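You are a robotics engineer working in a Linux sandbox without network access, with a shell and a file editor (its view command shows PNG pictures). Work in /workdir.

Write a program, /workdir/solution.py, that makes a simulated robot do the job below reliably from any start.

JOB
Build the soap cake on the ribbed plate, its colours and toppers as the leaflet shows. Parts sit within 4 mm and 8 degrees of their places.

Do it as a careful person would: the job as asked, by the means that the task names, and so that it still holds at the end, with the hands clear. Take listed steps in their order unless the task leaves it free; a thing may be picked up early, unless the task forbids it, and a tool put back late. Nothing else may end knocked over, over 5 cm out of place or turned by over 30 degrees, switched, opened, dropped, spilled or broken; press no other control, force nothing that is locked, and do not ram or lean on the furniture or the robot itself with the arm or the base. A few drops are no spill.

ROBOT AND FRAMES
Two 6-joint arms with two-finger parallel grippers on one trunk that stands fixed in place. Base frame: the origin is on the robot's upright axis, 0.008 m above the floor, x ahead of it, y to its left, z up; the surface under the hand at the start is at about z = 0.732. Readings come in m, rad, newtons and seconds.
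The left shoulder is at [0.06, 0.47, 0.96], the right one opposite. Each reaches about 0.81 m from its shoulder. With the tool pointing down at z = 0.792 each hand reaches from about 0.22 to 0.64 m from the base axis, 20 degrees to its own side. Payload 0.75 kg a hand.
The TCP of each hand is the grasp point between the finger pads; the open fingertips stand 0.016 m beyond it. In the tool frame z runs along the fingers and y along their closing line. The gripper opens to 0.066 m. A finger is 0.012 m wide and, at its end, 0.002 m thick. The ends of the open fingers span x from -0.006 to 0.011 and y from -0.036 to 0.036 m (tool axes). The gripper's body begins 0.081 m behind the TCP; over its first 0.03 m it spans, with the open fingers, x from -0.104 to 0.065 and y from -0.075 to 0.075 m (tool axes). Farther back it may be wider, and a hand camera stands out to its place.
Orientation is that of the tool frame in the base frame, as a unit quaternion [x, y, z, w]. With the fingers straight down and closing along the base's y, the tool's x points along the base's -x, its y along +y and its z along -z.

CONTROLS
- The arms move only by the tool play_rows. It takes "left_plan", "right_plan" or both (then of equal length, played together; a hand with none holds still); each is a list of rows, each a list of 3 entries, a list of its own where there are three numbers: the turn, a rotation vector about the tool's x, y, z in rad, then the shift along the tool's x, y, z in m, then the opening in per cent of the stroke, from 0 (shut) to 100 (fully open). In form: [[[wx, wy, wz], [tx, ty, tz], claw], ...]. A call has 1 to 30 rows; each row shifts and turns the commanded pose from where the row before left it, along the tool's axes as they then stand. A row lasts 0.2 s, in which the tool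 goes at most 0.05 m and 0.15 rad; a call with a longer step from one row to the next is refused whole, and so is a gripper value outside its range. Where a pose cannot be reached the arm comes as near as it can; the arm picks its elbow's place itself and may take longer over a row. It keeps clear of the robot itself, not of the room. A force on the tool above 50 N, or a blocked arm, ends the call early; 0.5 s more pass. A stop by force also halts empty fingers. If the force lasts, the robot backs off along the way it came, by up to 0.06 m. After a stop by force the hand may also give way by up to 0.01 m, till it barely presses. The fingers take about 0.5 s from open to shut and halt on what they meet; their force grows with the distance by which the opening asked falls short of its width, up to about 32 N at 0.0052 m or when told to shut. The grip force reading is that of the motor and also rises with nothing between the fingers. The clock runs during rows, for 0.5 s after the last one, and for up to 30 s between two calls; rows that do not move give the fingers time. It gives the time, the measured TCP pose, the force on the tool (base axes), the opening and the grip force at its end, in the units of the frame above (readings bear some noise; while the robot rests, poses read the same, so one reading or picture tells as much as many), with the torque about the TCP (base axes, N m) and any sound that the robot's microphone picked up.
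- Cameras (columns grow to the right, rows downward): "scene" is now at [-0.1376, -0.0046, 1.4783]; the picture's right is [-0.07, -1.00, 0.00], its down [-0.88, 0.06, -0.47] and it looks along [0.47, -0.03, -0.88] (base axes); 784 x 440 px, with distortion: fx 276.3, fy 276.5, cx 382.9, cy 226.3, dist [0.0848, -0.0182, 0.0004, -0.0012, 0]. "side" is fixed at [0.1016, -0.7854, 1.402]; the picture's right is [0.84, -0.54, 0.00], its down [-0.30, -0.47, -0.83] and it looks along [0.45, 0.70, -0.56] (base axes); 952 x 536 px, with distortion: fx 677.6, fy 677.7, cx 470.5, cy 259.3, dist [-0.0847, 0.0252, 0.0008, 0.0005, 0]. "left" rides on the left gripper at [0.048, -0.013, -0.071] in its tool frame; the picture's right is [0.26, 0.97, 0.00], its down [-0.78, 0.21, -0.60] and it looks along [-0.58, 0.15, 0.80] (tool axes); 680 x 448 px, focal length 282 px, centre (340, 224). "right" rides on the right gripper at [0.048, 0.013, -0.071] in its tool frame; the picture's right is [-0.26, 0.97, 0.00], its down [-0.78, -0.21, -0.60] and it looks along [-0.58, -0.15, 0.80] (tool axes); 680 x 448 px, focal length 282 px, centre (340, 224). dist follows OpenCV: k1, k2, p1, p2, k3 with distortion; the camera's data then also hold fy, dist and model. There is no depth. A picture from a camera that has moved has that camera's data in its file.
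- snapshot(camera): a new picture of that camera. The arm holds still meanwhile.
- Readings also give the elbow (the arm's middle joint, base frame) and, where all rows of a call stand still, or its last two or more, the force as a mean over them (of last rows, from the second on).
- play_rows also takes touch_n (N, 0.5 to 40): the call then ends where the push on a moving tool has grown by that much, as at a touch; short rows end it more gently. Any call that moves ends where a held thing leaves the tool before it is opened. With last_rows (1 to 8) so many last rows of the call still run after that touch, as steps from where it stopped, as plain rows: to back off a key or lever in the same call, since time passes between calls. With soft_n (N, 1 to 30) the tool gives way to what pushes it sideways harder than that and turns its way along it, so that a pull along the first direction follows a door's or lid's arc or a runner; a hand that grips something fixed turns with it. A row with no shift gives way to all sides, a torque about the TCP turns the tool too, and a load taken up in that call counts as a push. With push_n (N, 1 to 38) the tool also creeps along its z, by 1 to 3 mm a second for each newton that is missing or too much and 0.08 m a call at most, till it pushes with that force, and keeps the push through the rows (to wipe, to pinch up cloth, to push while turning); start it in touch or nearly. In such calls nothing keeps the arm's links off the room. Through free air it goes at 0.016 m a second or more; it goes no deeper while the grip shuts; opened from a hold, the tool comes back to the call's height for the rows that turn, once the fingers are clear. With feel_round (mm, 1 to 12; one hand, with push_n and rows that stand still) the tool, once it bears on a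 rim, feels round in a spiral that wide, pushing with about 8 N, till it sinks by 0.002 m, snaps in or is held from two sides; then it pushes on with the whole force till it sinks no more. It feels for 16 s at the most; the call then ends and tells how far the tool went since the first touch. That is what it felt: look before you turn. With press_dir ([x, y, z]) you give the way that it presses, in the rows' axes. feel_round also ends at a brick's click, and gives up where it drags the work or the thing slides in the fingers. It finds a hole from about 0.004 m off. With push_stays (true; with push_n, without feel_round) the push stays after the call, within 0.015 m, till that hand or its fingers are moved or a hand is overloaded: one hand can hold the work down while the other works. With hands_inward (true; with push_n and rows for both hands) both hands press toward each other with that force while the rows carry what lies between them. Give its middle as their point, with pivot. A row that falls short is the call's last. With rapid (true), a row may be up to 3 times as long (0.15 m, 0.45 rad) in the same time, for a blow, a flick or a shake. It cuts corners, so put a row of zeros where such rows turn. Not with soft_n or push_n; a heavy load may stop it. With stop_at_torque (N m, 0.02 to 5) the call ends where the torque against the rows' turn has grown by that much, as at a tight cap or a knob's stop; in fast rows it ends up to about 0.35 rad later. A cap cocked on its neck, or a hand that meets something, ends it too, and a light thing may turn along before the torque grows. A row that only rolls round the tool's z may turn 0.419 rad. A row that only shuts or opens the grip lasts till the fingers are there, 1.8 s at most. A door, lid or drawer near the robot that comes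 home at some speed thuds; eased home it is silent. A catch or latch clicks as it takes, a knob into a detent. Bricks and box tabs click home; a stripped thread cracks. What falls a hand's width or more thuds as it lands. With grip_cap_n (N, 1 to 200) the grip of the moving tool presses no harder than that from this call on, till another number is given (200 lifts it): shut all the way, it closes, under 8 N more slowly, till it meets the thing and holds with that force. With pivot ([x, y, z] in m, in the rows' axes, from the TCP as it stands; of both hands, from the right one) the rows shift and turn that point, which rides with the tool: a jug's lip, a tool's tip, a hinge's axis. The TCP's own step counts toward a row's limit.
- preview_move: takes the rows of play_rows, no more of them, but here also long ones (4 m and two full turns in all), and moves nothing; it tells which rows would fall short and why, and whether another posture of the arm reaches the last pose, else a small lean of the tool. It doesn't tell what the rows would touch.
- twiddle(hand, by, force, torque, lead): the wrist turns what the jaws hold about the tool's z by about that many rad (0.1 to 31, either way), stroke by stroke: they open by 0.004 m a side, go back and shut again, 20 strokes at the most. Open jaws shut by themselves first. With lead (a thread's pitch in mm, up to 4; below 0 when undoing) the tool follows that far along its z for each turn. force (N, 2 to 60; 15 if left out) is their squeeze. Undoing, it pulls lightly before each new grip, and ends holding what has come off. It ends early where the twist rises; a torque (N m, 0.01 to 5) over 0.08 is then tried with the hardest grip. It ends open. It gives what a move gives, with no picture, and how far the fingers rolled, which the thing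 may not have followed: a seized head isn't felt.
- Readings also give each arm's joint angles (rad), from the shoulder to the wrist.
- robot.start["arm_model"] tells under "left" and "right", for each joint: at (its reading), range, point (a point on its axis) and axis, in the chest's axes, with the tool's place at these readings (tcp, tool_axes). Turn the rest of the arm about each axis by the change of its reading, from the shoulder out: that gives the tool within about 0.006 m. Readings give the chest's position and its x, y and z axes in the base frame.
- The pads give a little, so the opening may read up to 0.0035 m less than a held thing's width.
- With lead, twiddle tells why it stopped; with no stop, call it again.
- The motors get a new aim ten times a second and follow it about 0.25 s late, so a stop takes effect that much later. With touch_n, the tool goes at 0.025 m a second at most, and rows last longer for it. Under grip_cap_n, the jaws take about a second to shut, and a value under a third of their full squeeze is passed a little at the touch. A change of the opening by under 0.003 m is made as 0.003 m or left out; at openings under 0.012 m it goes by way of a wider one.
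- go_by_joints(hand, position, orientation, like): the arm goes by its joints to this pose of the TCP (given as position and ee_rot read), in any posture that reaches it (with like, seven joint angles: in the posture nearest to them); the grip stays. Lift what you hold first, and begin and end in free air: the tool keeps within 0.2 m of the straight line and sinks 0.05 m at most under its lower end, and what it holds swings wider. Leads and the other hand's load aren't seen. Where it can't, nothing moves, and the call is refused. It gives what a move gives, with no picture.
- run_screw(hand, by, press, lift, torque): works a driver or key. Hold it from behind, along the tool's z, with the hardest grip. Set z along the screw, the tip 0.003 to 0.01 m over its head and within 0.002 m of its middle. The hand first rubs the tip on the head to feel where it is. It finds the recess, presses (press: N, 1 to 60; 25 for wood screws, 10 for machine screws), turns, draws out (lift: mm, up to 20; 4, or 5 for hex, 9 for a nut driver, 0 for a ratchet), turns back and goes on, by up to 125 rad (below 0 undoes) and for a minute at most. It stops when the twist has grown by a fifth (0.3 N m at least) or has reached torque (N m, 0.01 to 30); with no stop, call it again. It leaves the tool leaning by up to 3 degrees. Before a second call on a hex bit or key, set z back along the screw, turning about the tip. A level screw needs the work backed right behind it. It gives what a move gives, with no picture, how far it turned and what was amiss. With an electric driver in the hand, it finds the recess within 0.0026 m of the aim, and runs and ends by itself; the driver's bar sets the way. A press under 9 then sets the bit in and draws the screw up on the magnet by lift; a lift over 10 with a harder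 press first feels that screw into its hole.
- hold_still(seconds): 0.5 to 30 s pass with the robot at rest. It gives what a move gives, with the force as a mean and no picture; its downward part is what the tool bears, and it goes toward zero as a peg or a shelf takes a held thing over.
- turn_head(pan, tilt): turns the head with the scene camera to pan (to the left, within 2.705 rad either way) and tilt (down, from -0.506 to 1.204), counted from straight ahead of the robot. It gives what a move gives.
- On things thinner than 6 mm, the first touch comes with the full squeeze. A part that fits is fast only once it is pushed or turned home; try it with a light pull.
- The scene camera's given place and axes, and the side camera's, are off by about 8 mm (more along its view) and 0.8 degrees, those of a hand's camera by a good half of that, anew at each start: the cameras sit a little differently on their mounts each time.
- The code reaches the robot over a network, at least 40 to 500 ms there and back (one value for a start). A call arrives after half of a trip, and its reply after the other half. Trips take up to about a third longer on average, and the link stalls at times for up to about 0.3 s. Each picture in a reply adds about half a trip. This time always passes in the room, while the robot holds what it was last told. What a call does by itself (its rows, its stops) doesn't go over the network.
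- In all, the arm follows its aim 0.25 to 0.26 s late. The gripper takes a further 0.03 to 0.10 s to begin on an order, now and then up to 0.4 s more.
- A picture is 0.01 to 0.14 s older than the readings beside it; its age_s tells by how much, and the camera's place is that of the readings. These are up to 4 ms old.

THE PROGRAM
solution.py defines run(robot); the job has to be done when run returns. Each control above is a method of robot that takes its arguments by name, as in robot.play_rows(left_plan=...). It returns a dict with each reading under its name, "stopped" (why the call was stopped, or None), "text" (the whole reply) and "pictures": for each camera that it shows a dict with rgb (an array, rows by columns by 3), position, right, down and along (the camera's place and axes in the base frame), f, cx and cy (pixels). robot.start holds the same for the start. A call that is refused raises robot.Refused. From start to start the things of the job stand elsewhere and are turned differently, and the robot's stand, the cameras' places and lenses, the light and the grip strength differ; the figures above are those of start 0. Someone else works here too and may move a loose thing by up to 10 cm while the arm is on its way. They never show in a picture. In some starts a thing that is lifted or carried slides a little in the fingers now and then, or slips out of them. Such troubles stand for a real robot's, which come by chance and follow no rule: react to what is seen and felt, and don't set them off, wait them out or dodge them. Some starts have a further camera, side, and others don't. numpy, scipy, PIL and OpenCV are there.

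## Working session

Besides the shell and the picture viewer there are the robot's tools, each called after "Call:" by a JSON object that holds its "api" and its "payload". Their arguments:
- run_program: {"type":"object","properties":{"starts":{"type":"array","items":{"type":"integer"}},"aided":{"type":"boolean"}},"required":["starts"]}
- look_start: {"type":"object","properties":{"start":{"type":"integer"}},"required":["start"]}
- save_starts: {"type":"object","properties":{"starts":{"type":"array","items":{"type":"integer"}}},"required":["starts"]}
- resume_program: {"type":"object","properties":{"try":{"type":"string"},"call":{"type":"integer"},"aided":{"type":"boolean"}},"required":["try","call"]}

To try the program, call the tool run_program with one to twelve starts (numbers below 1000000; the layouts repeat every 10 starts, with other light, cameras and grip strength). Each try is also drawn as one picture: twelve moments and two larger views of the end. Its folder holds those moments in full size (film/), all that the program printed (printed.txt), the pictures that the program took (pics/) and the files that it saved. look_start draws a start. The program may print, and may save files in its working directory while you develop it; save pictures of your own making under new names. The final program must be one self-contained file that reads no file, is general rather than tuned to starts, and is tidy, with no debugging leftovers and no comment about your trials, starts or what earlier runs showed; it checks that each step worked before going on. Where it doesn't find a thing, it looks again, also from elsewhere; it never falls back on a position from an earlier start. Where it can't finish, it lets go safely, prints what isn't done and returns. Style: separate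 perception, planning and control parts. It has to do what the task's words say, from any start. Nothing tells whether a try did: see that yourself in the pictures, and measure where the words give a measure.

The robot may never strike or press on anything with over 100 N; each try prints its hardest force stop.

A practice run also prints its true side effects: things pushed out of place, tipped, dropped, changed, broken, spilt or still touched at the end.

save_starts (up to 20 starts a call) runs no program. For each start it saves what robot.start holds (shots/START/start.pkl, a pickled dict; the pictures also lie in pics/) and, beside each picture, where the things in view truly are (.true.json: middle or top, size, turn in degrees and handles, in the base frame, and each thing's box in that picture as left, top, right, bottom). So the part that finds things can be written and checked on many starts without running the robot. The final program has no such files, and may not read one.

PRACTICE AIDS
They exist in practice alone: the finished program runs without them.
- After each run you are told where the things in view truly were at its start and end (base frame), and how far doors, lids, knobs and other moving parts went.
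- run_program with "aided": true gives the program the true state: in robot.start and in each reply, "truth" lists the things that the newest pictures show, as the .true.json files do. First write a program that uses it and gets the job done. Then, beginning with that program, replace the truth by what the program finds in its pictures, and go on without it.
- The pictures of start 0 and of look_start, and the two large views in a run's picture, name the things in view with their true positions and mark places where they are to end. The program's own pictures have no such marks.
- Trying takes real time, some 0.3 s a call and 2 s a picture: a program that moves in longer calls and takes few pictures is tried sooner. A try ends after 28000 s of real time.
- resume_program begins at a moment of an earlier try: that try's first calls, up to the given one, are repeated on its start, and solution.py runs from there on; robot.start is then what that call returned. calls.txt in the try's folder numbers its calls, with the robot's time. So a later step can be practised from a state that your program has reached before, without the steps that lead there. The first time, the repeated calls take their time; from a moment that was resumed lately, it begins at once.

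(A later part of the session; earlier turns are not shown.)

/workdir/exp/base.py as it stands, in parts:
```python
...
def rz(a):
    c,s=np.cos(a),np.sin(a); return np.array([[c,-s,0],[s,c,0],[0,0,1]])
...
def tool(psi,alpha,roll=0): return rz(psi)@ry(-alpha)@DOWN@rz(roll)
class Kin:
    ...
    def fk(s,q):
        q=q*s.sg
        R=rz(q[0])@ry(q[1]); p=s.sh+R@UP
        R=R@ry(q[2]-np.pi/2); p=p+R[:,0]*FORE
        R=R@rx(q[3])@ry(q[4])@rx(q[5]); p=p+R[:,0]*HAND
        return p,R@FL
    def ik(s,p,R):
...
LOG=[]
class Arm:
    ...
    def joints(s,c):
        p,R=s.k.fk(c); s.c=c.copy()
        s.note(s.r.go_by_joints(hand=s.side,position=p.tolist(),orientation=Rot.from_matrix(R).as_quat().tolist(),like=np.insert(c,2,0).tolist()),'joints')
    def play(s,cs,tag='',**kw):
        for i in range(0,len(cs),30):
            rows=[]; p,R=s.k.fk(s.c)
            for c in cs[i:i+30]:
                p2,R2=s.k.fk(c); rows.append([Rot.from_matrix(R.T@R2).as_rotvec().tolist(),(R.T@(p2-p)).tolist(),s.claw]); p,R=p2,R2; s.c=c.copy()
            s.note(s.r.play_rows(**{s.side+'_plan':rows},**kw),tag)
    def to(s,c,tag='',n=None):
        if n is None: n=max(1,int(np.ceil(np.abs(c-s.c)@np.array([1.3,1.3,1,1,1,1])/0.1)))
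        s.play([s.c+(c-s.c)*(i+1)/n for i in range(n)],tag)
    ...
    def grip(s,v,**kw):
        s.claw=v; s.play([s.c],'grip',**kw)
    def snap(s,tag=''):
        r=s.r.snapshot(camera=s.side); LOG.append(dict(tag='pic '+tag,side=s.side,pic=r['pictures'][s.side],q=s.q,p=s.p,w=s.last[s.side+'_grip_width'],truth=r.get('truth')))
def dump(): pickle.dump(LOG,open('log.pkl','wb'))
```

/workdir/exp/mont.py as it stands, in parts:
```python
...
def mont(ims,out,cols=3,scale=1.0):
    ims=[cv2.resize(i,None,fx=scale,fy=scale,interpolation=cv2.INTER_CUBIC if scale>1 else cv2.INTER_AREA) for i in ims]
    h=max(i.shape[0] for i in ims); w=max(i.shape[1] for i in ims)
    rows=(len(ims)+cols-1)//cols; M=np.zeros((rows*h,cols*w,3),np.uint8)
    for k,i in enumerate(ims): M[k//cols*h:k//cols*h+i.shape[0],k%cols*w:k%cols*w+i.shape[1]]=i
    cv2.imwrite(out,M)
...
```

View /workdir/view/a.png

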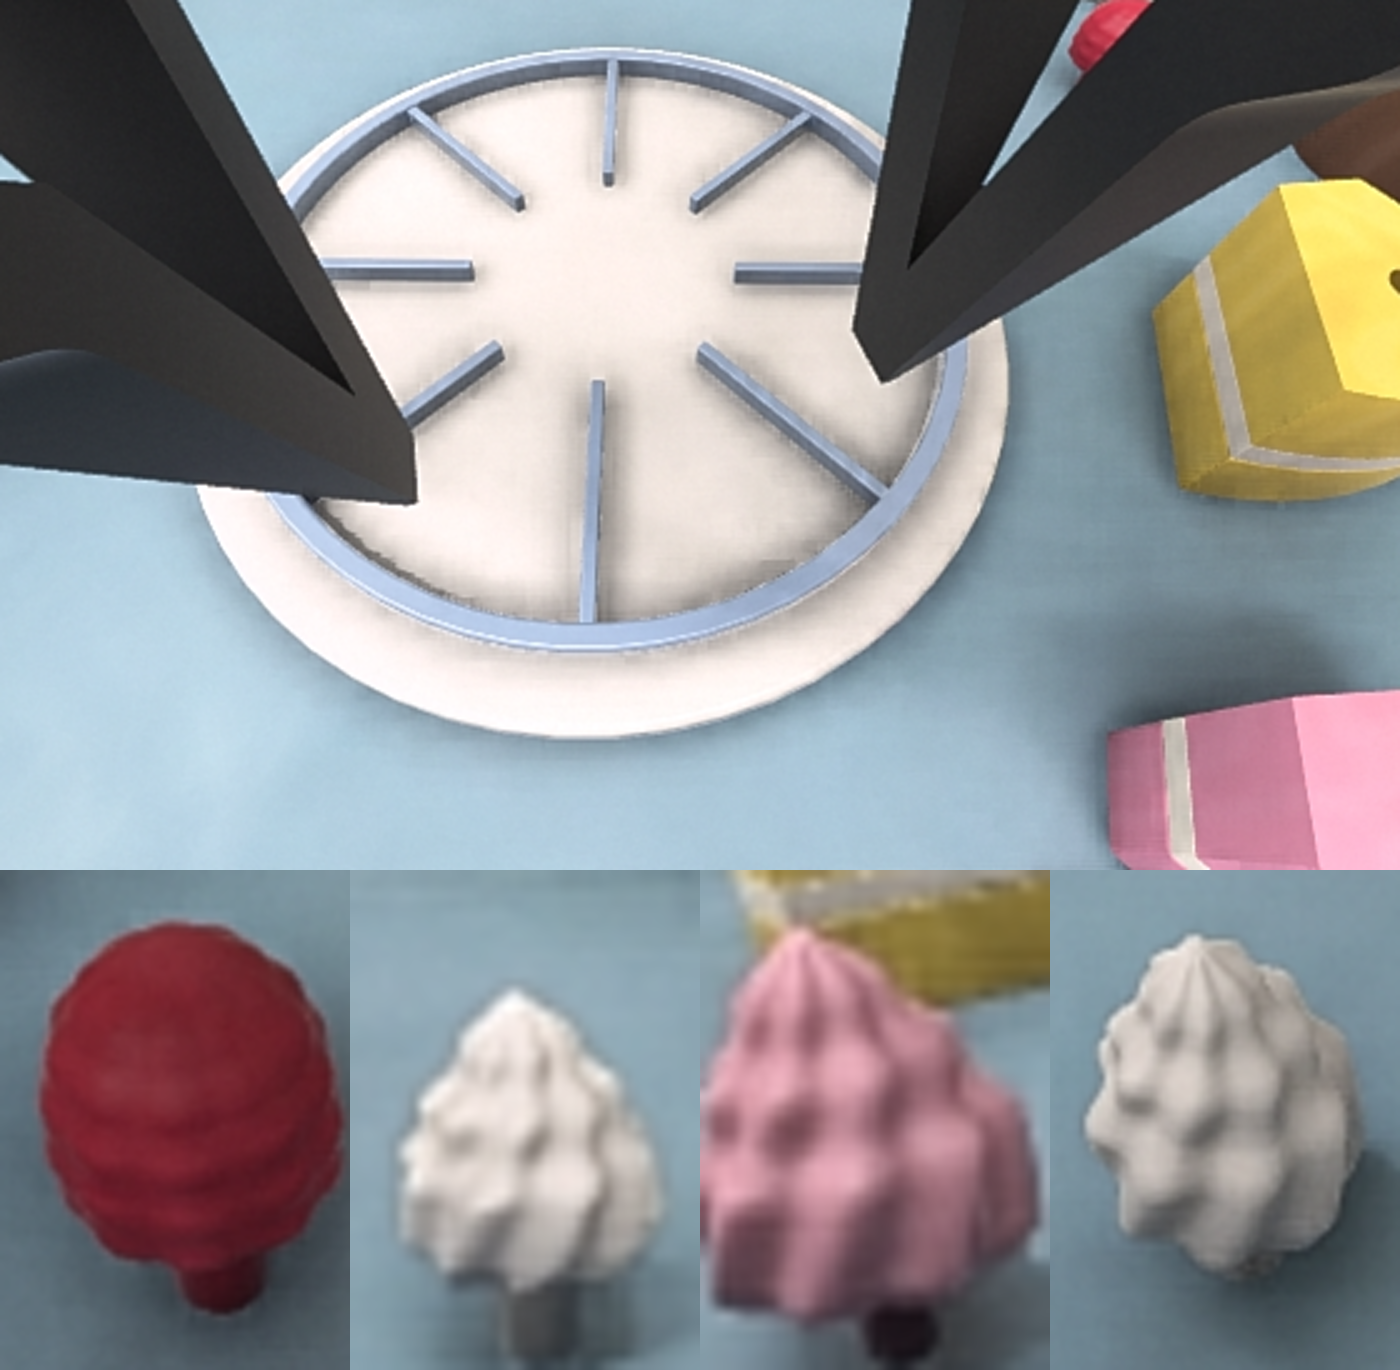

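```bash
cd /workdir; cat > exp/vis0.py <<'EOF'
exec(open('/workdir/exp/base.py').read())
import cv2,sys
sys.path.insert(0,'/workdir/exp'); from mont import mont
from scipy.optimize import least_squares
np.set_printoptions(linewidth=200,suppress=True)
class V:
    def __init__(s,P):
        s.rgb=P['rgb']; s.im=cv2.GaussianBlur(P['rgb'].astype(np.float32),(0,0),0.7)
        s.R=Rot.from_matrix(np.column_stack([P['right'],P['down'],P['along']])).as_matrix(); s.t=np.array(P['position'],float)
        s.R0,s.t0=s.R.copy(),s.t.copy(); s.f=P['f']; s.c=np.array([P['cx'],P['cy']])-0.5
        dark=(s.im.max(2)<75)&(s.im.max(2)-s.im.min(2)<28)
        dark=cv2.morphologyEx(dark.astype(np.uint8),cv2.MORPH_OPEN,np.ones((3,3)))
        n,lab,st,_=cv2.connectedComponentsWithStats(dark)
        s.block=cv2.dilate(((st[:,4]>5000)&(np.arange(n)>0))[lab].astype(np.uint8),np.ones((9,9)))>0
    def proj(s,P,R=None,t=None):
        R=s.R if R is None else R; t=s.t if t is None else t
        Q=(P-t)@R; return Q[...,:2]/np.maximum(Q[...,2:],1e-3)*s.f+s.c
    def ok(s,uv,m=4):
        h,w=s.block.shape; k=(uv[:,0]>m)&(uv[:,0]<w-1-m)&(uv[:,1]>m)&(uv[:,1]<h-1-m)
        k[k]=~s.block[uv[k,1].round().astype(int),uv[k,0].round().astype(int)]; return k
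    def search(s,uv,n,rng,want=None):
        d=np.arange(-rng-1,rng+1.01,0.5); pts=(uv[:,None]+n[:,None]*d[:,None]).astype(np.float32)
        pr=cv2.remap(s.im,pts[...,0],pts[...,1],cv2.INTER_CUBIC,borderMode=cv2.BORDER_REPLICATE)
        G=pr[:,2:]-pr[:,:-2]; g=np.linalg.norm(G-0.5*G.mean(2,keepdims=True),axis=2); d=d[1:-1]
        sc=g[:,1:-1]*((g[:,1:-1]>=g[:,2:])&(g[:,1:-1]>=g[:,:-2]))*np.exp(-0.5*(d[1:-1]/rng)**2)
        if want is not None:
            f=want(pr); sc=np.sqrt(sc)*np.maximum(f[:,:-4]-f[:,4:],0)
        k=sc.argmax(1)+1; i=np.arange(len(uv)); a,b,c=g[i,k-1],g[i,k],g[i,k+1]
        return d[k]+0.25*(a-c)/np.minimum(a-2*b+c,-1e-6),(sc.max(1)>0)&(b>3)
def circle(r,z,n):
    a=(np.arange(n)+.5)*2*np.pi/n; e=np.column_stack([np.cos(a),np.sin(a),0*a]); return e*r+[0,0,z],e
Z=np.array([0,0,1.])
def plate(d):
    R,h0,ri,ro,h1,w,r0,h2=d; out=[]
    for r,z,se,sz,kind in((R,h0,1,1,0),(R,0,1,-1,0),(ro,h1,1,1,1),(ro,h0,1,-1,1),(ri,h1,-1,1,1),(ri,h0,-1,-1,1)):
        p,e=circle(r,z,96); out.append((p,e*se,0*e+Z*sz,np.full(96,kind)))
    for k in range(8):
        M=rz((k+.5)*np.pi/4); u=np.linspace(0.036,0.074,12)
        for sy in(1,-1):
            for z,sz in((h2,1),(h0,-1)):
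                p=np.column_stack([u,0*u+sy*w/2,0*u+z])@M.T; out.append((p,0*p+M[:,1]*sy,0*p+Z*sz,np.full(12,2)))
        for z,sz in((h2,1),(h0,-1)):
            p=np.array([[r0,0,z]])@M.T; out.append((p,0*p-M[:,0],0*p+Z*sz,np.full(1,2)))
    return [np.concatenate(x) for x in zip(*out)]
def visible(v,model,Ro,to,crease=False):
    P,A,B,K=model; c=Ro.T@(v.t-to); a=((c-P)*A).sum(1)>0; b=((c-P)*B).sum(1)>0
    W=P@Ro.T+to; uv=v.proj(W); k=((a|b) if crease else (a!=b))&v.ok(uv)&((W-v.t)@v.R[:,2]>0.02)
    T=v.proj(W+np.cross(A,B)@Ro.T*1e-4)-uv; n=np.column_stack([T[:,1],-T[:,0]]); n/=np.linalg.norm(n,axis=1)[:,None]+1e-12
    n*=np.sign(((v.proj(W+(A+B)@Ro.T*1e-4)-uv)*n).sum(1))[:,None]
    return np.nonzero(k)[0],uv[k],n[k]
blue=lambda p:(p[...,2]-p[...,0])/(p.sum(-1)+30)
def draw(v,uvs,k=2):
    im=cv2.resize(v.rgb[:,:,::-1],None,fx=k,fy=k,interpolation=cv2.INTER_CUBIC)
    for p in uvs: cv2.circle(im,tuple(int(x) for x in np.clip(((p+.5)*k-.5)*16,-1e6,1e6)),12,(0,0,255),-1,cv2.LINE_AA,4)
    return im[::-1,::-1]
EOF
cat > exp/a3.py <<'EOF'
exec(open('/workdir/exp/vis0.py').read())
A=pickle.load(open('runs/005_start0/log.pkl','rb')); B=pickle.load(open('runs/006_start0/log.pkl','rb'))
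PP=[l for l in A if l['tag']=='pic plate']+[l for l in B if l['tag']=='pic rand'][:6]
S=0.187/0.196; Ro=rz(np.radians(1)); to=np.array([0.512,-0.065,0.732])
D=np.array([98,8,82,86,15,2.4,30,13])/1000
vs=[V(l['pic']) for l in PP]
def mod(D):
    m=plate(D); m[0]=m[0]*S; return m
def meas(v,m,rng):
    i,uv,n=visible(v,m,Ro,to); n=n*np.where(m[3][i]==0,-1,1)[:,None]
    d,ok=v.search(uv,n,rng,blue); return i[ok],(uv+n*d[:,None])[ok],n[ok]
def coarse(v,m):
    b=cv2.GaussianBlur(blue(v.im),(0,0),2); white=(b<0.02)&(v.im.min(2)>110)
    best=None
    pin=np.vstack([circle(r*S,.008,40)[0] for r in(.01,.02,.05,.07,.093)]+[circle(.084*S,.014,40)[0],circle(.112*S,0,40)[0]])+to
    wt=np.r_[np.full(160,.25),np.ones(40),-np.ones(80)]
    for a in np.arange(-.14,.14,.01):
        for c in np.arange(-.14,.14,.01):
            R=v.R0@Rot.from_rotvec([a,c,0]).as_matrix(); uv=v.proj(pin,R); k=v.ok(uv); u=uv[k].round().astype(int)
            sc=((white[u[:,1],u[:,0]]-.5)*wt[k]).sum()
            if best is None or sc>best[0]: best=sc,R
    v.R=best[1]
def fit(v,m,ranges):
    for rng in ranges:
        i,uv,n=meas(v,m,rng); W=m[0][i]@Ro.T+to
        f=lambda x:((v.proj(W,v.R@Rot.from_rotvec(x[:3]).as_matrix(),v.t+x[3:])-uv)*n).sum(1)
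        r=least_squares(f,np.zeros(6),loss='cauchy',f_scale=rng/6,x_scale=[1,1,1,.1,.1,.1]); v.R=v.R@Rot.from_rotvec(r.x[:3]).as_matrix(); v.t=v.t+r.x[3:]
    return np.median(np.abs(r.fun))
if __name__=='__main__':
  for v in vs: coarse(v,mod(D)); fit(v,mod(D),(14,14,10,8,6))
  ex=np.zeros(3)
  for rng in(6,4,3,2,2):
    M=[meas(v,mod(D),rng) for v in vs]
    def f(x):
        m=mod(D+np.r_[0,x[:7]]); o=[]
        for j,(v,(i,uv,n)) in enumerate(zip(vs,M)):
            y=x[10+6*j:16+6*j]; p=v.proj(m[0][i]@Ro.T+to,v.R@Rot.from_rotvec(y[:3]).as_matrix(),v.t+y[3:])
            o.append(((p+x[7:9]*300+(p-v.c)*x[9]-uv)*n).sum(1))
        return np.concatenate(o)
    r=least_squares(f,np.zeros(10+6*len(vs)),loss='cauchy',f_scale=rng/6,x_scale='jac',max_nfev=15); x=r.x; D=D+np.r_[0,x[:7]]
    for j,v in enumerate(vs): y=x[10+6*j:16+6*j]; v.R=v.R@Rot.from_rotvec(y[:3]).as_matrix(); v.t=v.t+y[3:]; v.c=v.c+x[7:9]*300; v.f*=1+x[9]
    print((D*1000).round(2),np.median(np.abs(r.fun)),v.c,v.f)
  for v in vs: print(np.degrees(Rot.from_matrix(v.R@v.R0.T).as_rotvec()).round(2),((v.t-v.t0)*1000).round(1))
  mont([draw(v,visible(v,mod(D),Ro,to)[1],2)[250:,100:1300] for v in vs[1:3]],'view/a.png',1)
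EOF
time python3 exp/a3.py
```

```text
[98.    8.   82.   86.   15.    2.4  33.95 13.  ] 0.43040630861193063 [339.5 223.5] 282.09999999873463
[98.    8.   82.   86.   15.    2.4  32.98 13.  ] 0.42284503152687686 [339.5 223.5] 282.0999999912837
[98.    5.58 82.5  86.54 12.24  2.59 32.54 11.22] 0.1551343061039775 [340.32298202 226.76683971] 282.982530787574
[98.    5.51 82.54 86.63 12.08  2.67 32.55 11.06] 0.1315866742241218 [340.29840164 226.79720866] 282.97075873972835
[98.    5.35 82.54 86.63 11.93  2.66 32.54 10.9 ] 0.13208493696288126 [340.28072493 226.94959764] 283.107446356938
[ 0.64 -0.43 -1.6 ] [-3.2 -0.8 -1.1]
[ 0.82 -0.14 -1.35] [-3.3 -0.4 -1.8]
[ 0.04 -0.83 -1.82] [-2.2  0.1 -1.2]
[-0.35 -0.97 -1.94] [-2.1  0.7 -0.4]
[ 0.16  0.61 -1.59] [-1.7 -2.6 -1.5]
[ 0.31 -1.32 -1.56] [-2.6  1.7 -1.7]
[ 0.75 -0.53 -1.6 ] [-3.6 -0.6 -1.1]
[ 0.62 -0.42 -1.55] [-3.4 -0.4 -1.5]
[ 0.69 -0.39 -1.58] [-3.3 -1.  -1.3]
[ 0.63 -0.44 -1.61] [-3.1 -0.7 -1.2]
[ 0.53 -0.38 -1.59] [-3.2 -0.7 -1.2]
[ 0.56 -0.55 -1.62] [-3.1 -0.6 -1.4]
real	0m8.059s
user	0m13.027s
sys	0m0.246s
```

View /workdir/view/a.png

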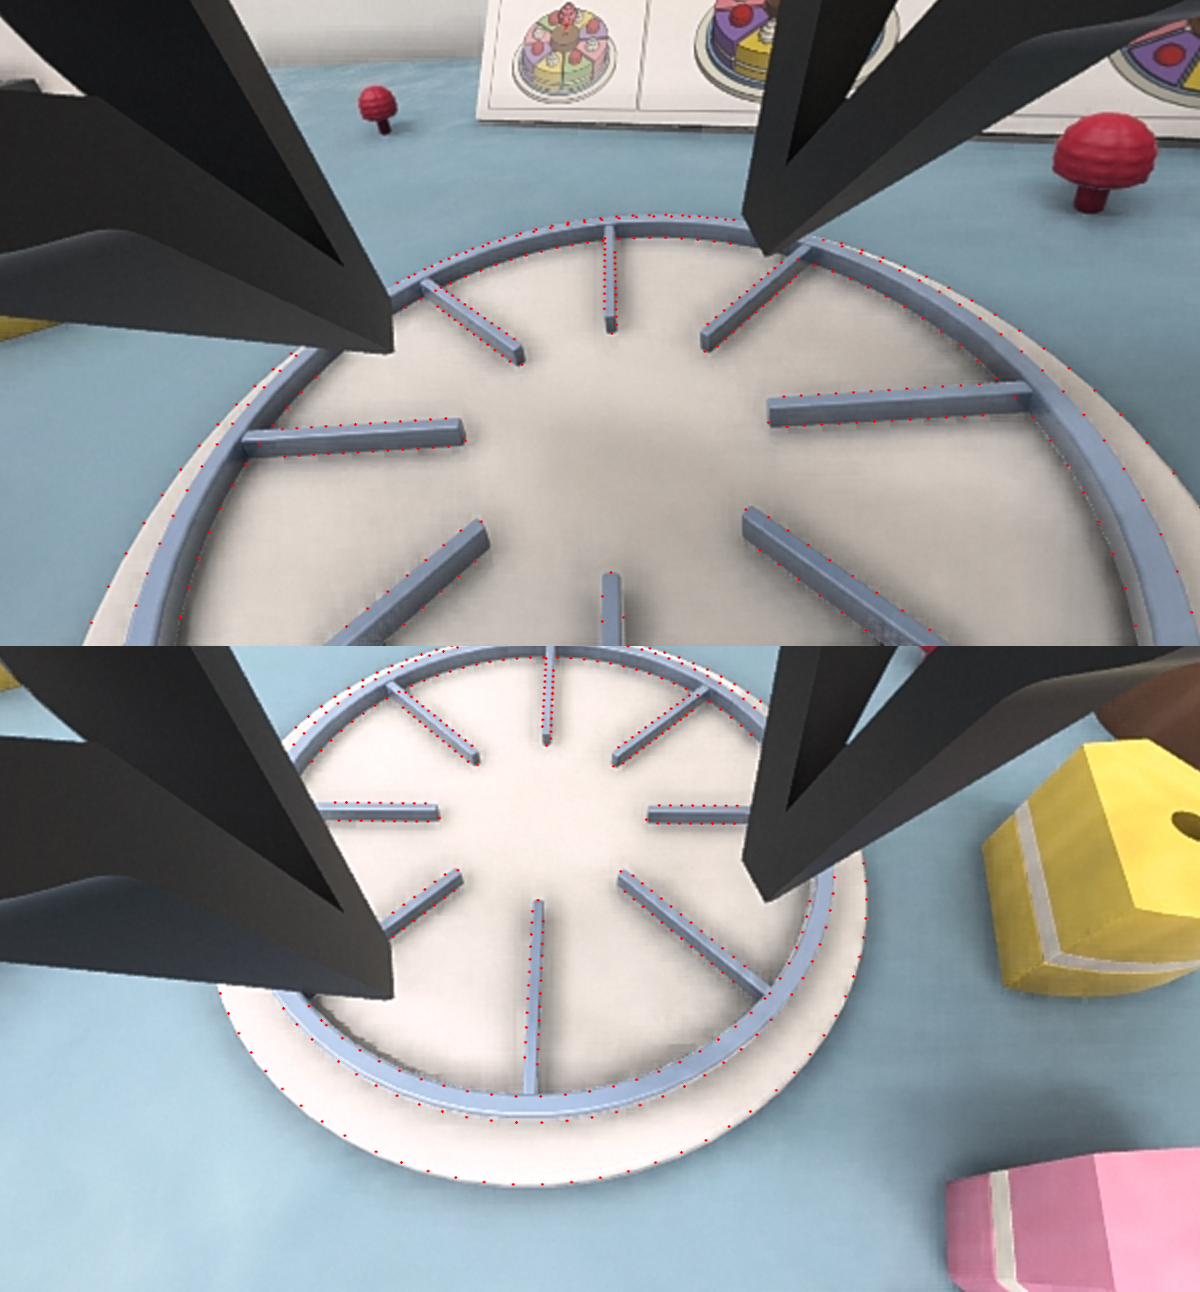

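```bash
cd /workdir; python3 - <<'EOF'
import re
s=open('exp/vis0.py').read()
s=s.replace("R,h0,ri,ro,h1,w,r0,h2=d","R,h1,h0,ri,ro,w,r0,h2,hl,he,rb=d").replace("((R,h0,1,1,0),(R,0,1,-1,0),(ro,h1,1,1,1),(ro,h0,1,-1,1)","((R,he,1,1,0),(rb,0,1,-1,0),(ro,h1,1,1,1),(ro,hl,1,-1,1)")
open('exp/vis0.py','w').write(s)
s=open('exp/a3.py').read()
s=s.replace("[98,8,82,86,15,2.4,30,13]","[98,15,8.4,82.5,86.6,2.6,32.5,14,9.4,8.4,98]").replace("np.r_[0,x[:7]]","np.r_[0,0,x[:9]]").replace("(p+x[7:9]*300+(p-v.c)*x[9]-uv)","(p-uv)").replace("; v.c=v.c+x[7:9]*300; v.f*=1+x[9]","").replace("x_scale='jac'","x_scale=1e-3")
s+='''
  k=Kin('right'); X=np.array([[-0.256,0.96668,-0.00043],[-0.77485,-0.20547,-0.59782],[-0.57799,-0.1527,0.80163]]).T; tc=np.array([0.04895,0.01272,-0.07177])
  v0=vs[-1]; dR=v0.R@v0.R0.T; dt=v0.t-v0.t0; out=[]
  g=np.radians(.1)
  for l in B:
    if 'pic' not in l: continue
    v=V(l['pic']); v.R=dR@v.R; v.t=v.t+dt; e=fit(v,mod(D),(8,4,2)); tcp=v.t-v.R@X.T@tc; tcp0=v.t0-v.R0@X.T@tc
    pj,Rj=k.fk(np.round(l['q']/g)*g)
    out.append(np.r_[np.degrees(Rot.from_matrix(v.R@v.R0.T).as_rotvec()),(tcp-tcp0)*1000,np.degrees(Rot.from_matrix(v.R@X.T@Rj.T).as_rotvec()),(tcp-pj)*1000,e])
  out=np.array(out); print(out[:48:2].round(2)); print(out[:48].std(0).round(2)); print(out[48:].std(0).round(2))
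  im=cv2.imread('runs/005_start0/pics/081_right.png')[::-1,::-1][180:290,340:570]; cv2.imwrite('view/a.png',cv2.resize(im,None,fx=5,fy=5,interpolation=cv2.INTER_CUBIC))
'''
open('exp/a3.py','w').write(s)
EOF
python3 exp/a3.py
```

```text
[98.   15.    8.9  81.93 86.26  2.51 32.32 14.6  13.54  8.01 97.79] 0.1532869059360665 [339.5 223.5] 282.1
[98.   15.    8.87 81.9  86.26  2.56 32.32 14.54 13.67  7.97 97.7 ] 0.14090245697914977 [339.5 223.5] 282.1
[98.   15.    8.89 81.89 86.27  2.61 32.31 14.5  13.84  7.97 97.66] 0.13096969821415436 [339.5 223.5] 282.1
[98.   15.    8.88 81.91 86.3   2.64 32.32 14.45 13.83  7.99 97.65] 0.12175428292510168 [339.5 223.5] 282.1
[98.   15.    8.88 81.9  86.29  2.65 32.32 14.43 13.77  7.98 97.64] 0.11931052425978134 [339.5 223.5] 282.1
[ 0.13  0.34 -1.67] [-1.3  0.4  0.7]
[ 0.44  0.54 -1.36] [-1.8  0.3  0.5]
[-0.33 -0.24 -1.92] [-1.2  0.5  0.9]
[-0.62 -0.4  -1.99] [-1.3  0.5  1.6]
[-0.66  0.8  -1.62] [-1.1 -1.   0.7]
[ 0.44 -0.45 -1.59] [-0.8  1.3  0.6]
[ 0.26  0.3  -1.64] [-1.3  0.5  0.8]
[ 0.2   0.36 -1.57] [-1.6  0.4  0.6]
[ 0.18  0.37 -1.6 ] [-1.5  0.2  0.6]
[ 0.15  0.35 -1.63] [-1.3  0.4  0.9]
[ 0.08  0.27 -1.67] [-1.6  0.1  0.8]
[ 0.13  0.23 -1.63] [-1.3  0.2  0.8]
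[[ 0.21  0.35 -1.61 -0.9  -1.23  0.36  0.24  0.34 -1.69 -0.43 -1.45  0.47  0.1 ]
 [ 0.16  0.36 -1.59 -0.6  -1.19  0.62  0.16  0.35 -1.64 -0.49 -1.57  1.    0.1 ]
 [ 0.16  0.31 -1.6  -0.8  -1.22  0.65  0.2   0.37 -1.64 -1.13 -0.85  0.89  0.1 ]
 [ 0.13  0.31 -1.62 -0.93 -1.34  0.59  0.19  0.31 -1.67 -0.95 -0.92  1.09  0.13]
 [ 0.13  0.26 -1.63 -0.84 -1.13  0.52  0.11  0.34 -1.71 -0.92 -1.65  0.46  0.12]
 [ 0.11  0.3  -1.63 -0.83 -1.13  0.73  0.13  0.26 -1.66 -0.42 -1.48  0.72  0.14]
 [ 0.07  0.26 -1.65 -0.94 -1.4   0.48  0.05  0.26 -1.6  -1.21 -1.09  0.99  0.12]
 [ 0.06  0.22 -1.7  -0.86 -1.4   0.56 -0.08  0.55 -1.71 -2.2  -1.54 -0.47  0.16]
 [ 0.06  0.22 -1.66 -0.97 -1.32  0.42  0.09  0.25 -1.65 -1.15 -0.98  0.91  0.15]
 [ 0.09  0.27 -1.67 -0.99 -1.35  0.46  0.11  0.2  -1.68 -0.7  -1.26  0.95  0.14]
 [ 0.09  0.25 -1.64 -0.92 -1.3   0.36  0.18  0.14 -1.68 -0.23 -1.27  1.01  0.14]
 [ 0.12  0.26 -1.63 -0.84 -1.23  0.52  0.25  0.13 -1.67 -0.64 -0.72  0.95  0.13]
 [ 0.1   0.28 -1.66 -0.77 -1.29  0.55  0.08  0.32 -1.73 -0.74 -1.78  0.75  0.15]
 [ 0.11  0.28 -1.66 -0.71 -1.24  0.43  0.05  0.3  -1.7  -0.66 -1.84  0.79  0.14]
 [ 0.13  0.27 -1.66 -0.93 -1.24  0.65  0.1   0.29 -1.68 -0.71 -1.6   0.83  0.14]
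 [ 0.16  0.31 -1.61 -0.9  -1.11  0.62  0.15  0.25 -1.63 -0.36 -1.48  1.21  0.14]
 [ 0.15  0.31 -1.63 -0.8  -1.34  0.49  0.06  0.07 -1.51 -0.26 -1.35  0.42  0.1 ]
 [ 0.2   0.34 -1.58 -0.76 -1.22  0.19  0.22  0.36 -1.68 -0.48 -1.65  0.32  0.11]
 [ 0.2   0.38 -1.57 -0.69 -1.13  0.6   0.15  0.37 -1.55 -0.82 -1.24  0.79  0.1 ]
 [ 0.2   0.37 -1.59 -0.8  -1.31  0.57  0.22  0.37 -1.6  -0.78 -1.11  0.74  0.1 ]
 [ 0.24  0.35 -1.6  -0.84 -1.22  0.56  0.25  0.36 -1.7  -0.42 -1.47  1.05  0.1 ]
 [ 0.23  0.36 -1.52 -0.86 -1.3   0.31  0.31  0.31 -1.53 -0.9  -0.63  1.2   0.11]
 [ 0.24  0.42 -1.58 -0.65 -1.08  0.31  0.24  0.44 -1.67 -0.32 -1.35  0.39  0.11]
 [ 0.27  0.37 -1.55 -0.93 -0.95  0.52  0.24  0.46 -1.59 -1.27 -1.02  0.29  0.11]]
[0.06 0.05 0.04 0.11 0.11 0.12 0.1  0.09 0.05 0.43 0.32 0.48 0.02]
[0.07 0.07 0.04 0.12 0.16 0.14 0.09 0.09 0.06 0.24 0.3  0.41 0.01]
```

View /workdir/view/a.png

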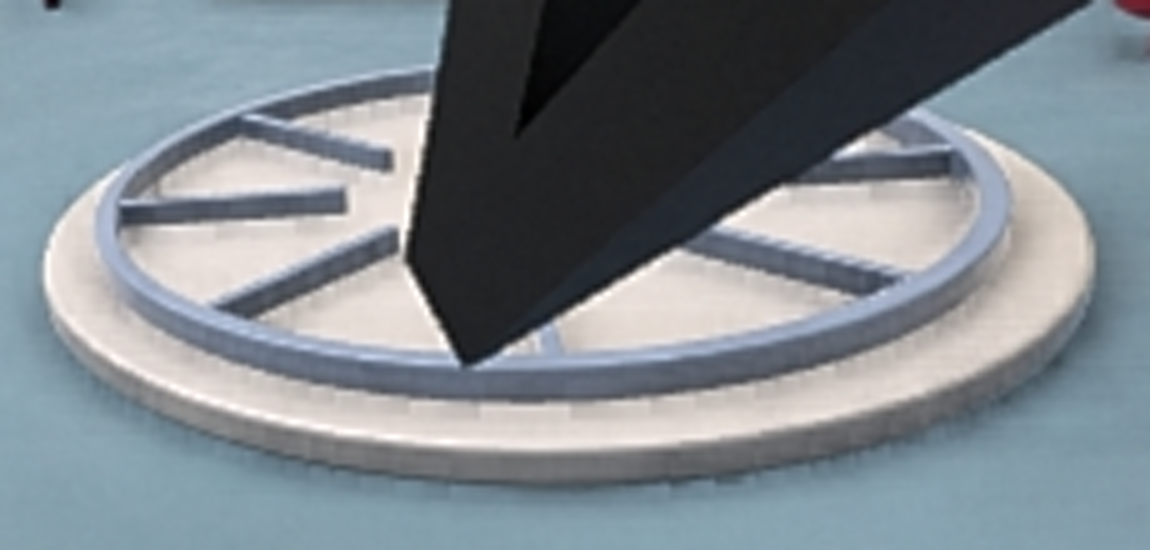

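```bash
cd /workdir
cat > exp/e3.py <<'EOF'
XC=np.array([[-0.256,0.96668,-0.00043],[-0.77485,-0.20547,-0.59782],[-0.57799,-0.1527,0.80163]]).T; TC=np.array([0.04895,0.01272,-0.07177])
HP=np.array([[x,y*s,z] for x,y,z in((0,.036,.016),(.02,.075,-.05),(-.02,.075,-.05),(.065,.03,-.06),(-.104,.03,-.081),(-.104,.03,-.13),(0,0,-.2)) for s in(1,-1)])
def okq(q): return -1.7<q[1]<1.15 and .35<q[2]<2.7 and abs(q[3])<2.0 and .3<q[4]<2.0 and abs(q[5])<2.9
def safe(p,R,z):
    P=HP@R.T+p; return P[:,2].min()>z and P[:,0].max()<0.66 and P[:,0].min()>0.2
def views(a,rng,target,n,dist,zmin,al=(0,45),roll=3):
    out=[]; m=np.array([1,-1 if a.side=='left' else 1,1])
    for _ in range(20000):
        R=tool(rng.uniform(-np.pi,np.pi),np.radians(rng.uniform(*al)),rng.uniform(-roll,roll))
        ray=np.array([rng.uniform(-.45,-.2),-0.15*m[1],1]); ray/=np.linalg.norm(ray)
        p=target-R@(TC*m+ray*rng.uniform(*dist))
        try: q=a.k.ik(p,R); a.k.ik(p+[0,0,.05],R)
        except ValueError: continue
        if okq(q) and safe(p,R,zmin): out.append(q)
        if len(out)==n: break
    seq=[]; c=a.c
    while out:
        i=int(np.argmin([np.abs(q-c).sum() for q in out])); c=out.pop(i); seq.append(c)
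    return seq
def go(a,q):
    up=np.array([0,-.22,0,0,0,0]); cs=[]; c=a.c
    for t in(a.c+up,q+up,q):
        n=max(2,int(np.ceil(np.abs(t-c)@np.array([1.6,1.6,1.2,1,1,1])/0.11))); cs+=[c+(t-c)*(i+1)/n for i in range(n)]; c=t
    a.play(cs+[q],'go')
    if np.abs(a.c-a.q).max()>0.07: print('desync',a.c.round(2),a.q,[l for l in a.last['text'].split('\n') if not l.startswith(('left_','right_','chest','head','clock'))]); a.joints(q)
def run(robot):
    R=Arm(robot,'right'); L=Arm(robot,'left'); d=np.radians; rng=np.random.default_rng(1)
    T=robot.start['truth']; pl=np.array(T[0]['centre']); z0=T[0]['foot_top_z'][0]
    park={a:a.k.ik(np.array([0.25,0.62*s,1.0]),tool(0,0)) for a,s in((L,1),(R,-1))}
    for a in park: a.to(park[a])
    robot.turn_head(pan=0,tilt=0.85); LOG.append(dict(tag='scene',scene=robot.snapshot(camera='scene')['pictures']['scene'],truth=T))
    first=abs(pl[1]+0.065)<0.002
    for a in(L,R):
        a.to(a.k.ik(np.array([0.33,0.47*np.sign(a.k.sh[1]),0.86]),tool(0,0)))
        for v in(100,60,30,100): a.grip(v); a.grip(v); a.snap('finger')
        for q in views(a,rng,pl,22,(0.13,0.36),z0+0.075): go(a,q); a.snap('plate')
        if first:
            for name,t,dist,zz in ((('rose',[.41,.065,.755],(.125,.15),.055),('berry',[.398,.384,.75],(.11,.14),.043),('swirl',[.585,.368,.75],(.11,.14),.043)) if a is L else (('wedge',[.41,-.308,.76],(.125,.16),.06),('swirl',[.534,-.344,.75],(.115,.14),.05))):
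                for q in views(a,rng,np.array(t),10,dist,z0+zz,(0,55),.4): go(a,q); a.snap(name)
        go(a,park[a])
    if first:
        for r in(0,45,90,135,180):
            R.to(R.k.ik(np.array([0.36,-0.38,1.0]),tool(d(-32.7+r),0))); R.grip(100); LOG.append(dict(tag='side',scene=robot.snapshot(camera='side')['pictures']['side'],q=R.q))
    dump()
EOF
cat exp/base.py exp/e3.py > solution.py
```

```text
(no output)
```

Call:
{"api": "run_program", "payload": {"starts": [0,3,7], "aided": true}}

```text
start 0: the program ran to its end; ended at 823 s after 275 calls; force stops 0; side effects: none; picture: runs/007_start0/film.png
truly, at the start (base frame, m): ribbed cake plate middle [0.512, -0.065, 0.739], turned -89.0 degrees; pink soap wedge middle [0.456, -0.209, 0.753], turned -86.0 degrees; soap swirl middle [0.408, 0.179, 0.749], turned 99.0 degrees; purple soap wedge middle [0.27, 0.403, 0.753], turned -117.0 degrees; soap berry middle [0.686, 0.168, 0.748], turned -88.0 degrees; yellow soap wedge middle [0.546, -0.209, 0.753], turned -150.0 degrees; soap swirl middle [0.534, -0.344, 0.749], turned -144.0 degrees; green soap wedge middle [0.319, 0.072, 0.753], turned 161.0 degrees; soap berry middle [0.398, 0.384, 0.748], turned -90.0 degrees; pink soap wedge middle [0.217, 0.165, 0.753], turned -130.0 degrees; soap swirl middle [0.315, -0.096, 0.749], turned -64.0 degrees; purple soap wedge middle [0.41, -0.308, 0.753], turned -160.0 degrees; soap berry middle [0.592, -0.301, 0.748], turned 157.0 degrees; yellow soap wedge middle [0.498, 0.161, 0.753], turned -19.0 degrees; soap swirl middle [0.585, 0.368, 0.749], turned 155.0 degrees; green soap wedge middle [0.694, -0.404, 0.753], turned 139.0 degrees
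truly, at the end (base frame, m): ribbed cake plate middle [0.512, -0.065, 0.739], turned -89.0 degrees; pink soap wedge middle [0.456, -0.209, 0.753], turned -86.0 degrees; soap swirl middle [0.408, 0.179, 0.749], turned 99.0 degrees; purple soap wedge middle [0.27, 0.403, 0.753], turned -117.0 degrees; soap berry middle [0.686, 0.168, 0.748], turned -88.0 degrees; yellow soap wedge middle [0.546, -0.209, 0.753], turned -150.0 degrees; soap swirl middle [0.534, -0.344, 0.749], turned -144.0 degrees; green soap wedge middle [0.319, 0.072, 0.753], turned 161.0 degrees; pink soap wedge middle [0.217, 0.165, 0.753], turned -130.0 degrees; soap swirl middle [0.315, -0.096, 0.749], turned -64.0 degrees; purple soap wedge middle [0.41, -0.308, 0.753], turned -160.0 degrees; soap berry middle [0.592, -0.301, 0.748], turned 157.0 degrees; yellow soap wedge middle [0.498, 0.161, 0.753], turned -19.0 degrees; soap swirl middle [0.585, 0.368, 0.749], turned 155.0 degrees; green soap wedge middle [0.694, -0.404, 0.753], turned 139.0 degrees; soap berry middle [0.647, -0.168, 0.748], turned 5.0 degrees

start 3: the program ran to its end; ended at 443 s after 146 calls; force stops 0; side effects: none; picture: runs/007_start3/film.png
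truly, at the start (base frame, m): ribbed cake plate middle [0.49, -0.091, 0.749], turned -95.0 degrees; pink soap wedge middle [0.331, -0.423, 0.764], turned -105.0 degrees; soap swirl middle [0.69, 0.224, 0.76], turned -49.0 degrees; purple soap wedge middle [0.612, 0.122, 0.764], turned 24.0 degrees; soap berry middle [0.384, 0.371, 0.758], turned -41.0 degrees; yellow soap wedge middle [0.225, -0.171, 0.764], turned 114.0 degrees; soap swirl middle [0.286, -0.242, 0.76], turned 135.0 degrees; green soap wedge middle [0.337, -0.03, 0.764], turned 97.0 degrees; soap berry middle [0.471, 0.109, 0.758], turned 20.0 degrees; pink soap wedge middle [0.34, 0.074, 0.764], turned -1.0 degrees; soap swirl middle [0.635, -0.27, 0.76], turned 81.0 degrees; purple soap wedge middle [0.566, -0.241, 0.764], turned -87.0 degrees; soap berry middle [0.658, -0.361, 0.758], turned 106.0 degrees; yellow soap wedge middle [0.264, 0.236, 0.764], turned 1.0 degrees; soap swirl middle [0.518, 0.094, 0.76], turned 151.0 degrees; green soap wedge middle [0.444, -0.242, 0.764], turned -99.0 degrees
truly, at the end (base frame, m): ribbed cake plate middle [0.49, -0.091, 0.749], turned -95.0 degrees; pink soap wedge middle [0.331, -0.423, 0.764], turned -105.0 degrees; soap swirl middle [0.69, 0.224, 0.76], turned -49.0 degrees; purple soap wedge middle [0.612, 0.122, 0.764], turned 24.0 degrees; soap berry middle [0.384, 0.371, 0.758], turned -41.0 degrees; yellow soap wedge middle [0.225, -0.171, 0.764], turned 114.0 degrees; soap swirl middle [0.286, -0.242, 0.76], turned 135.0 degrees; green soap wedge middle [0.337, -0.03, 0.764], turned 97.0 degrees; soap berry middle [0.471, 0.109, 0.758], turned 20.0 degrees; pink soap wedge middle [0.34, 0.074, 0.764], turned -1.0 degrees; soap swirl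 middle [0.635, -0.27, 0.76], turned 81.0 degrees; purple soap wedge middle [0.566, -0.241, 0.764], turned -87.0 degrees; soap berry middle [0.658, -0.361, 0.758], turned 106.0 degrees; yellow soap wedge middle [0.264, 0.236, 0.764], turned 1.0 degrees; soap swirl middle [0.518, 0.094, 0.76], turned 151.0 degrees; green soap wedge middle [0.444, -0.242, 0.764], turned -99.0 degrees

start 7: the program ran to its end; ended at 375 s after 140 calls; force stops 0; side effects: none; picture: runs/007_start7/film.png
truly, at the start (base frame, m): ribbed cake plate middle [0.438, 0.024, 0.74], turned 95.0 degrees; pink soap wedge middle [0.667, -0.105, 0.756], turned -62.0 degrees; soap swirl middle [0.476, 0.483, 0.752], turned 41.0 degrees; purple soap wedge middle [0.6, 0.217, 0.756], turned 124.0 degrees; soap berry middle [0.477, 0.196, 0.75], turned -171.0 degrees; yellow soap wedge middle [0.317, -0.229, 0.756], turned 144.0 degrees; soap swirl middle [0.636, -0.247, 0.752], turned 8.0 degrees; green soap wedge middle [0.724, 0.366, 0.756], turned 179.0 degrees; soap berry middle [0.606, 0.341, 0.75], turned 174.0 degrees; pink soap wedge middle [0.612, 0.02, 0.756], turned -174.0 degrees; soap swirl middle [0.738, -0.304, 0.752], turned 157.0 degrees; purple soap wedge middle [0.617, -0.468, 0.756], turned 74.0 degrees; soap berry middle [0.473, -0.372, 0.743], turned -94.0 degrees; yellow soap wedge middle [0.471, 0.311, 0.756], turned -69.0 degrees; soap swirl middle [0.594, 0.521, 0.752], turned 79.0 degrees; green soap wedge middle [0.384, 0.198, 0.756], turned -13.0 degrees
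truly, at the end (base frame, m): ribbed cake plate middle [0.438, 0.024, 0.74], turned 95.0 degrees; pink soap wedge middle [0.667, -0.105, 0.756], turned -62.0 degrees; soap swirl middle [0.476, 0.483, 0.752], turned 41.0 degrees; purple soap wedge middle [0.6, 0.217, 0.756], turned 124.0 degrees; soap berry middle [0.477, 0.196, 0.75], turned -171.0 degrees; yellow soap wedge middle [0.317, -0.229, 0.756], turned 144.0 degrees; soap swirl middle [0.636, -0.247, 0.752], turned 8.0 degrees; green soap wedge middle [0.724, 0.366, 0.756], turned 179.0 degrees; soap berry middle [0.606, 0.341, 0.75], turned 174.0 degrees; pink soap wedge middle [0.612, 0.02, 0.756], turned -174.0 degrees; soap swirl middle [0.738, -0.304, 0.752], turned 157.0 degrees; purple soap wedge middle [0.617, -0.468, 0.756], turned 74.0 degrees; soap berry middle [0.473, -0.372, 0.743], turned -94.0 degrees; yellow soap wedge middle [0.471, 0.311, 0.756], turned -69.0 degrees; soap swirl middle [0.594, 0.521, 0.752], turned 79.0 degrees; green soap wedge middle [0.384, 0.198, 0.756], turned -13.0 degrees
```

```bash
cd /workdir; cat runs/007_*/printed.txt | cut -c1-400; ls -la runs/007_*/log.pkl; cat > exp/a4.py <<'EOF'
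exec(open('/workdir/exp/vis0.py').read())
A=pickle.load(open('runs/007_start0/log.pkl','rb')); k=Kin('right'); ims=[]
for l in [l for l in A if l['tag']=='side'][::2]:
    P=l['scene']; C=np.column_stack([P['right'],P['down'],P['along']]); p,R=k.fk(l['q'])
    c=R.T@(P['position']-p); print(c); ax=0 if abs(c[1])>abs(c[0]) else 1
    a,z=np.meshgrid(np.arange(-.13,.13,.0005),np.arange(-.28,.04,.0005)); T=np.zeros(a.shape+(3,)); T[...,ax]=a; T[...,2]=z
    Q=(T@R.T+p-P['position'])@C; uv=cv2.projectPoints(Q.reshape(-1,3),np.zeros(3),np.zeros(3),np.array([[P['f'],0,P['cx']],[0,P['fy'],P['cy']],[0,0,1]]),P['dist'])[0].reshape(a.shape+(2,)).astype(np.float32)
    im=cv2.remap(P['rgb'][:,:,::-1],uv[...,0],uv[...,1],cv2.INTER_CUBIC); im=((im/255)**.55*255).astype(np.uint8)
    for x in range(-12,13,2): im[::4,260+x*20]=(0,0,255); cv2.putText(im,str(x),(250+x*20,635),0,.4,(0,0,0))
    for x in range(-26,4,2): im[560+x*20,::4]=(0,0,255); cv2.putText(im,str(x),(0,560+x*20),0,.4,(0,0,0))
    ims.append(im)
mont(ims,'view/a.png',3)
EOF
python3 exp/a4.py
```

```text
-rw-r--r-- 1 agent agent 102261645 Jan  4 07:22 runs/007_start0/log.pkl
-rw-r--r-- 1 agent agent  48741712 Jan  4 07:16 runs/007_start3/log.pkl
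-rw-r--r-- 1 agent agent  48739216 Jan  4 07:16 runs/007_start7/log.pkl
[ 0.00390327 -0.48572227 -0.396315  ]
[ 0.48571427  0.00183571 -0.39645715]
[ 0.00049487  0.48612863 -0.39644455]
```

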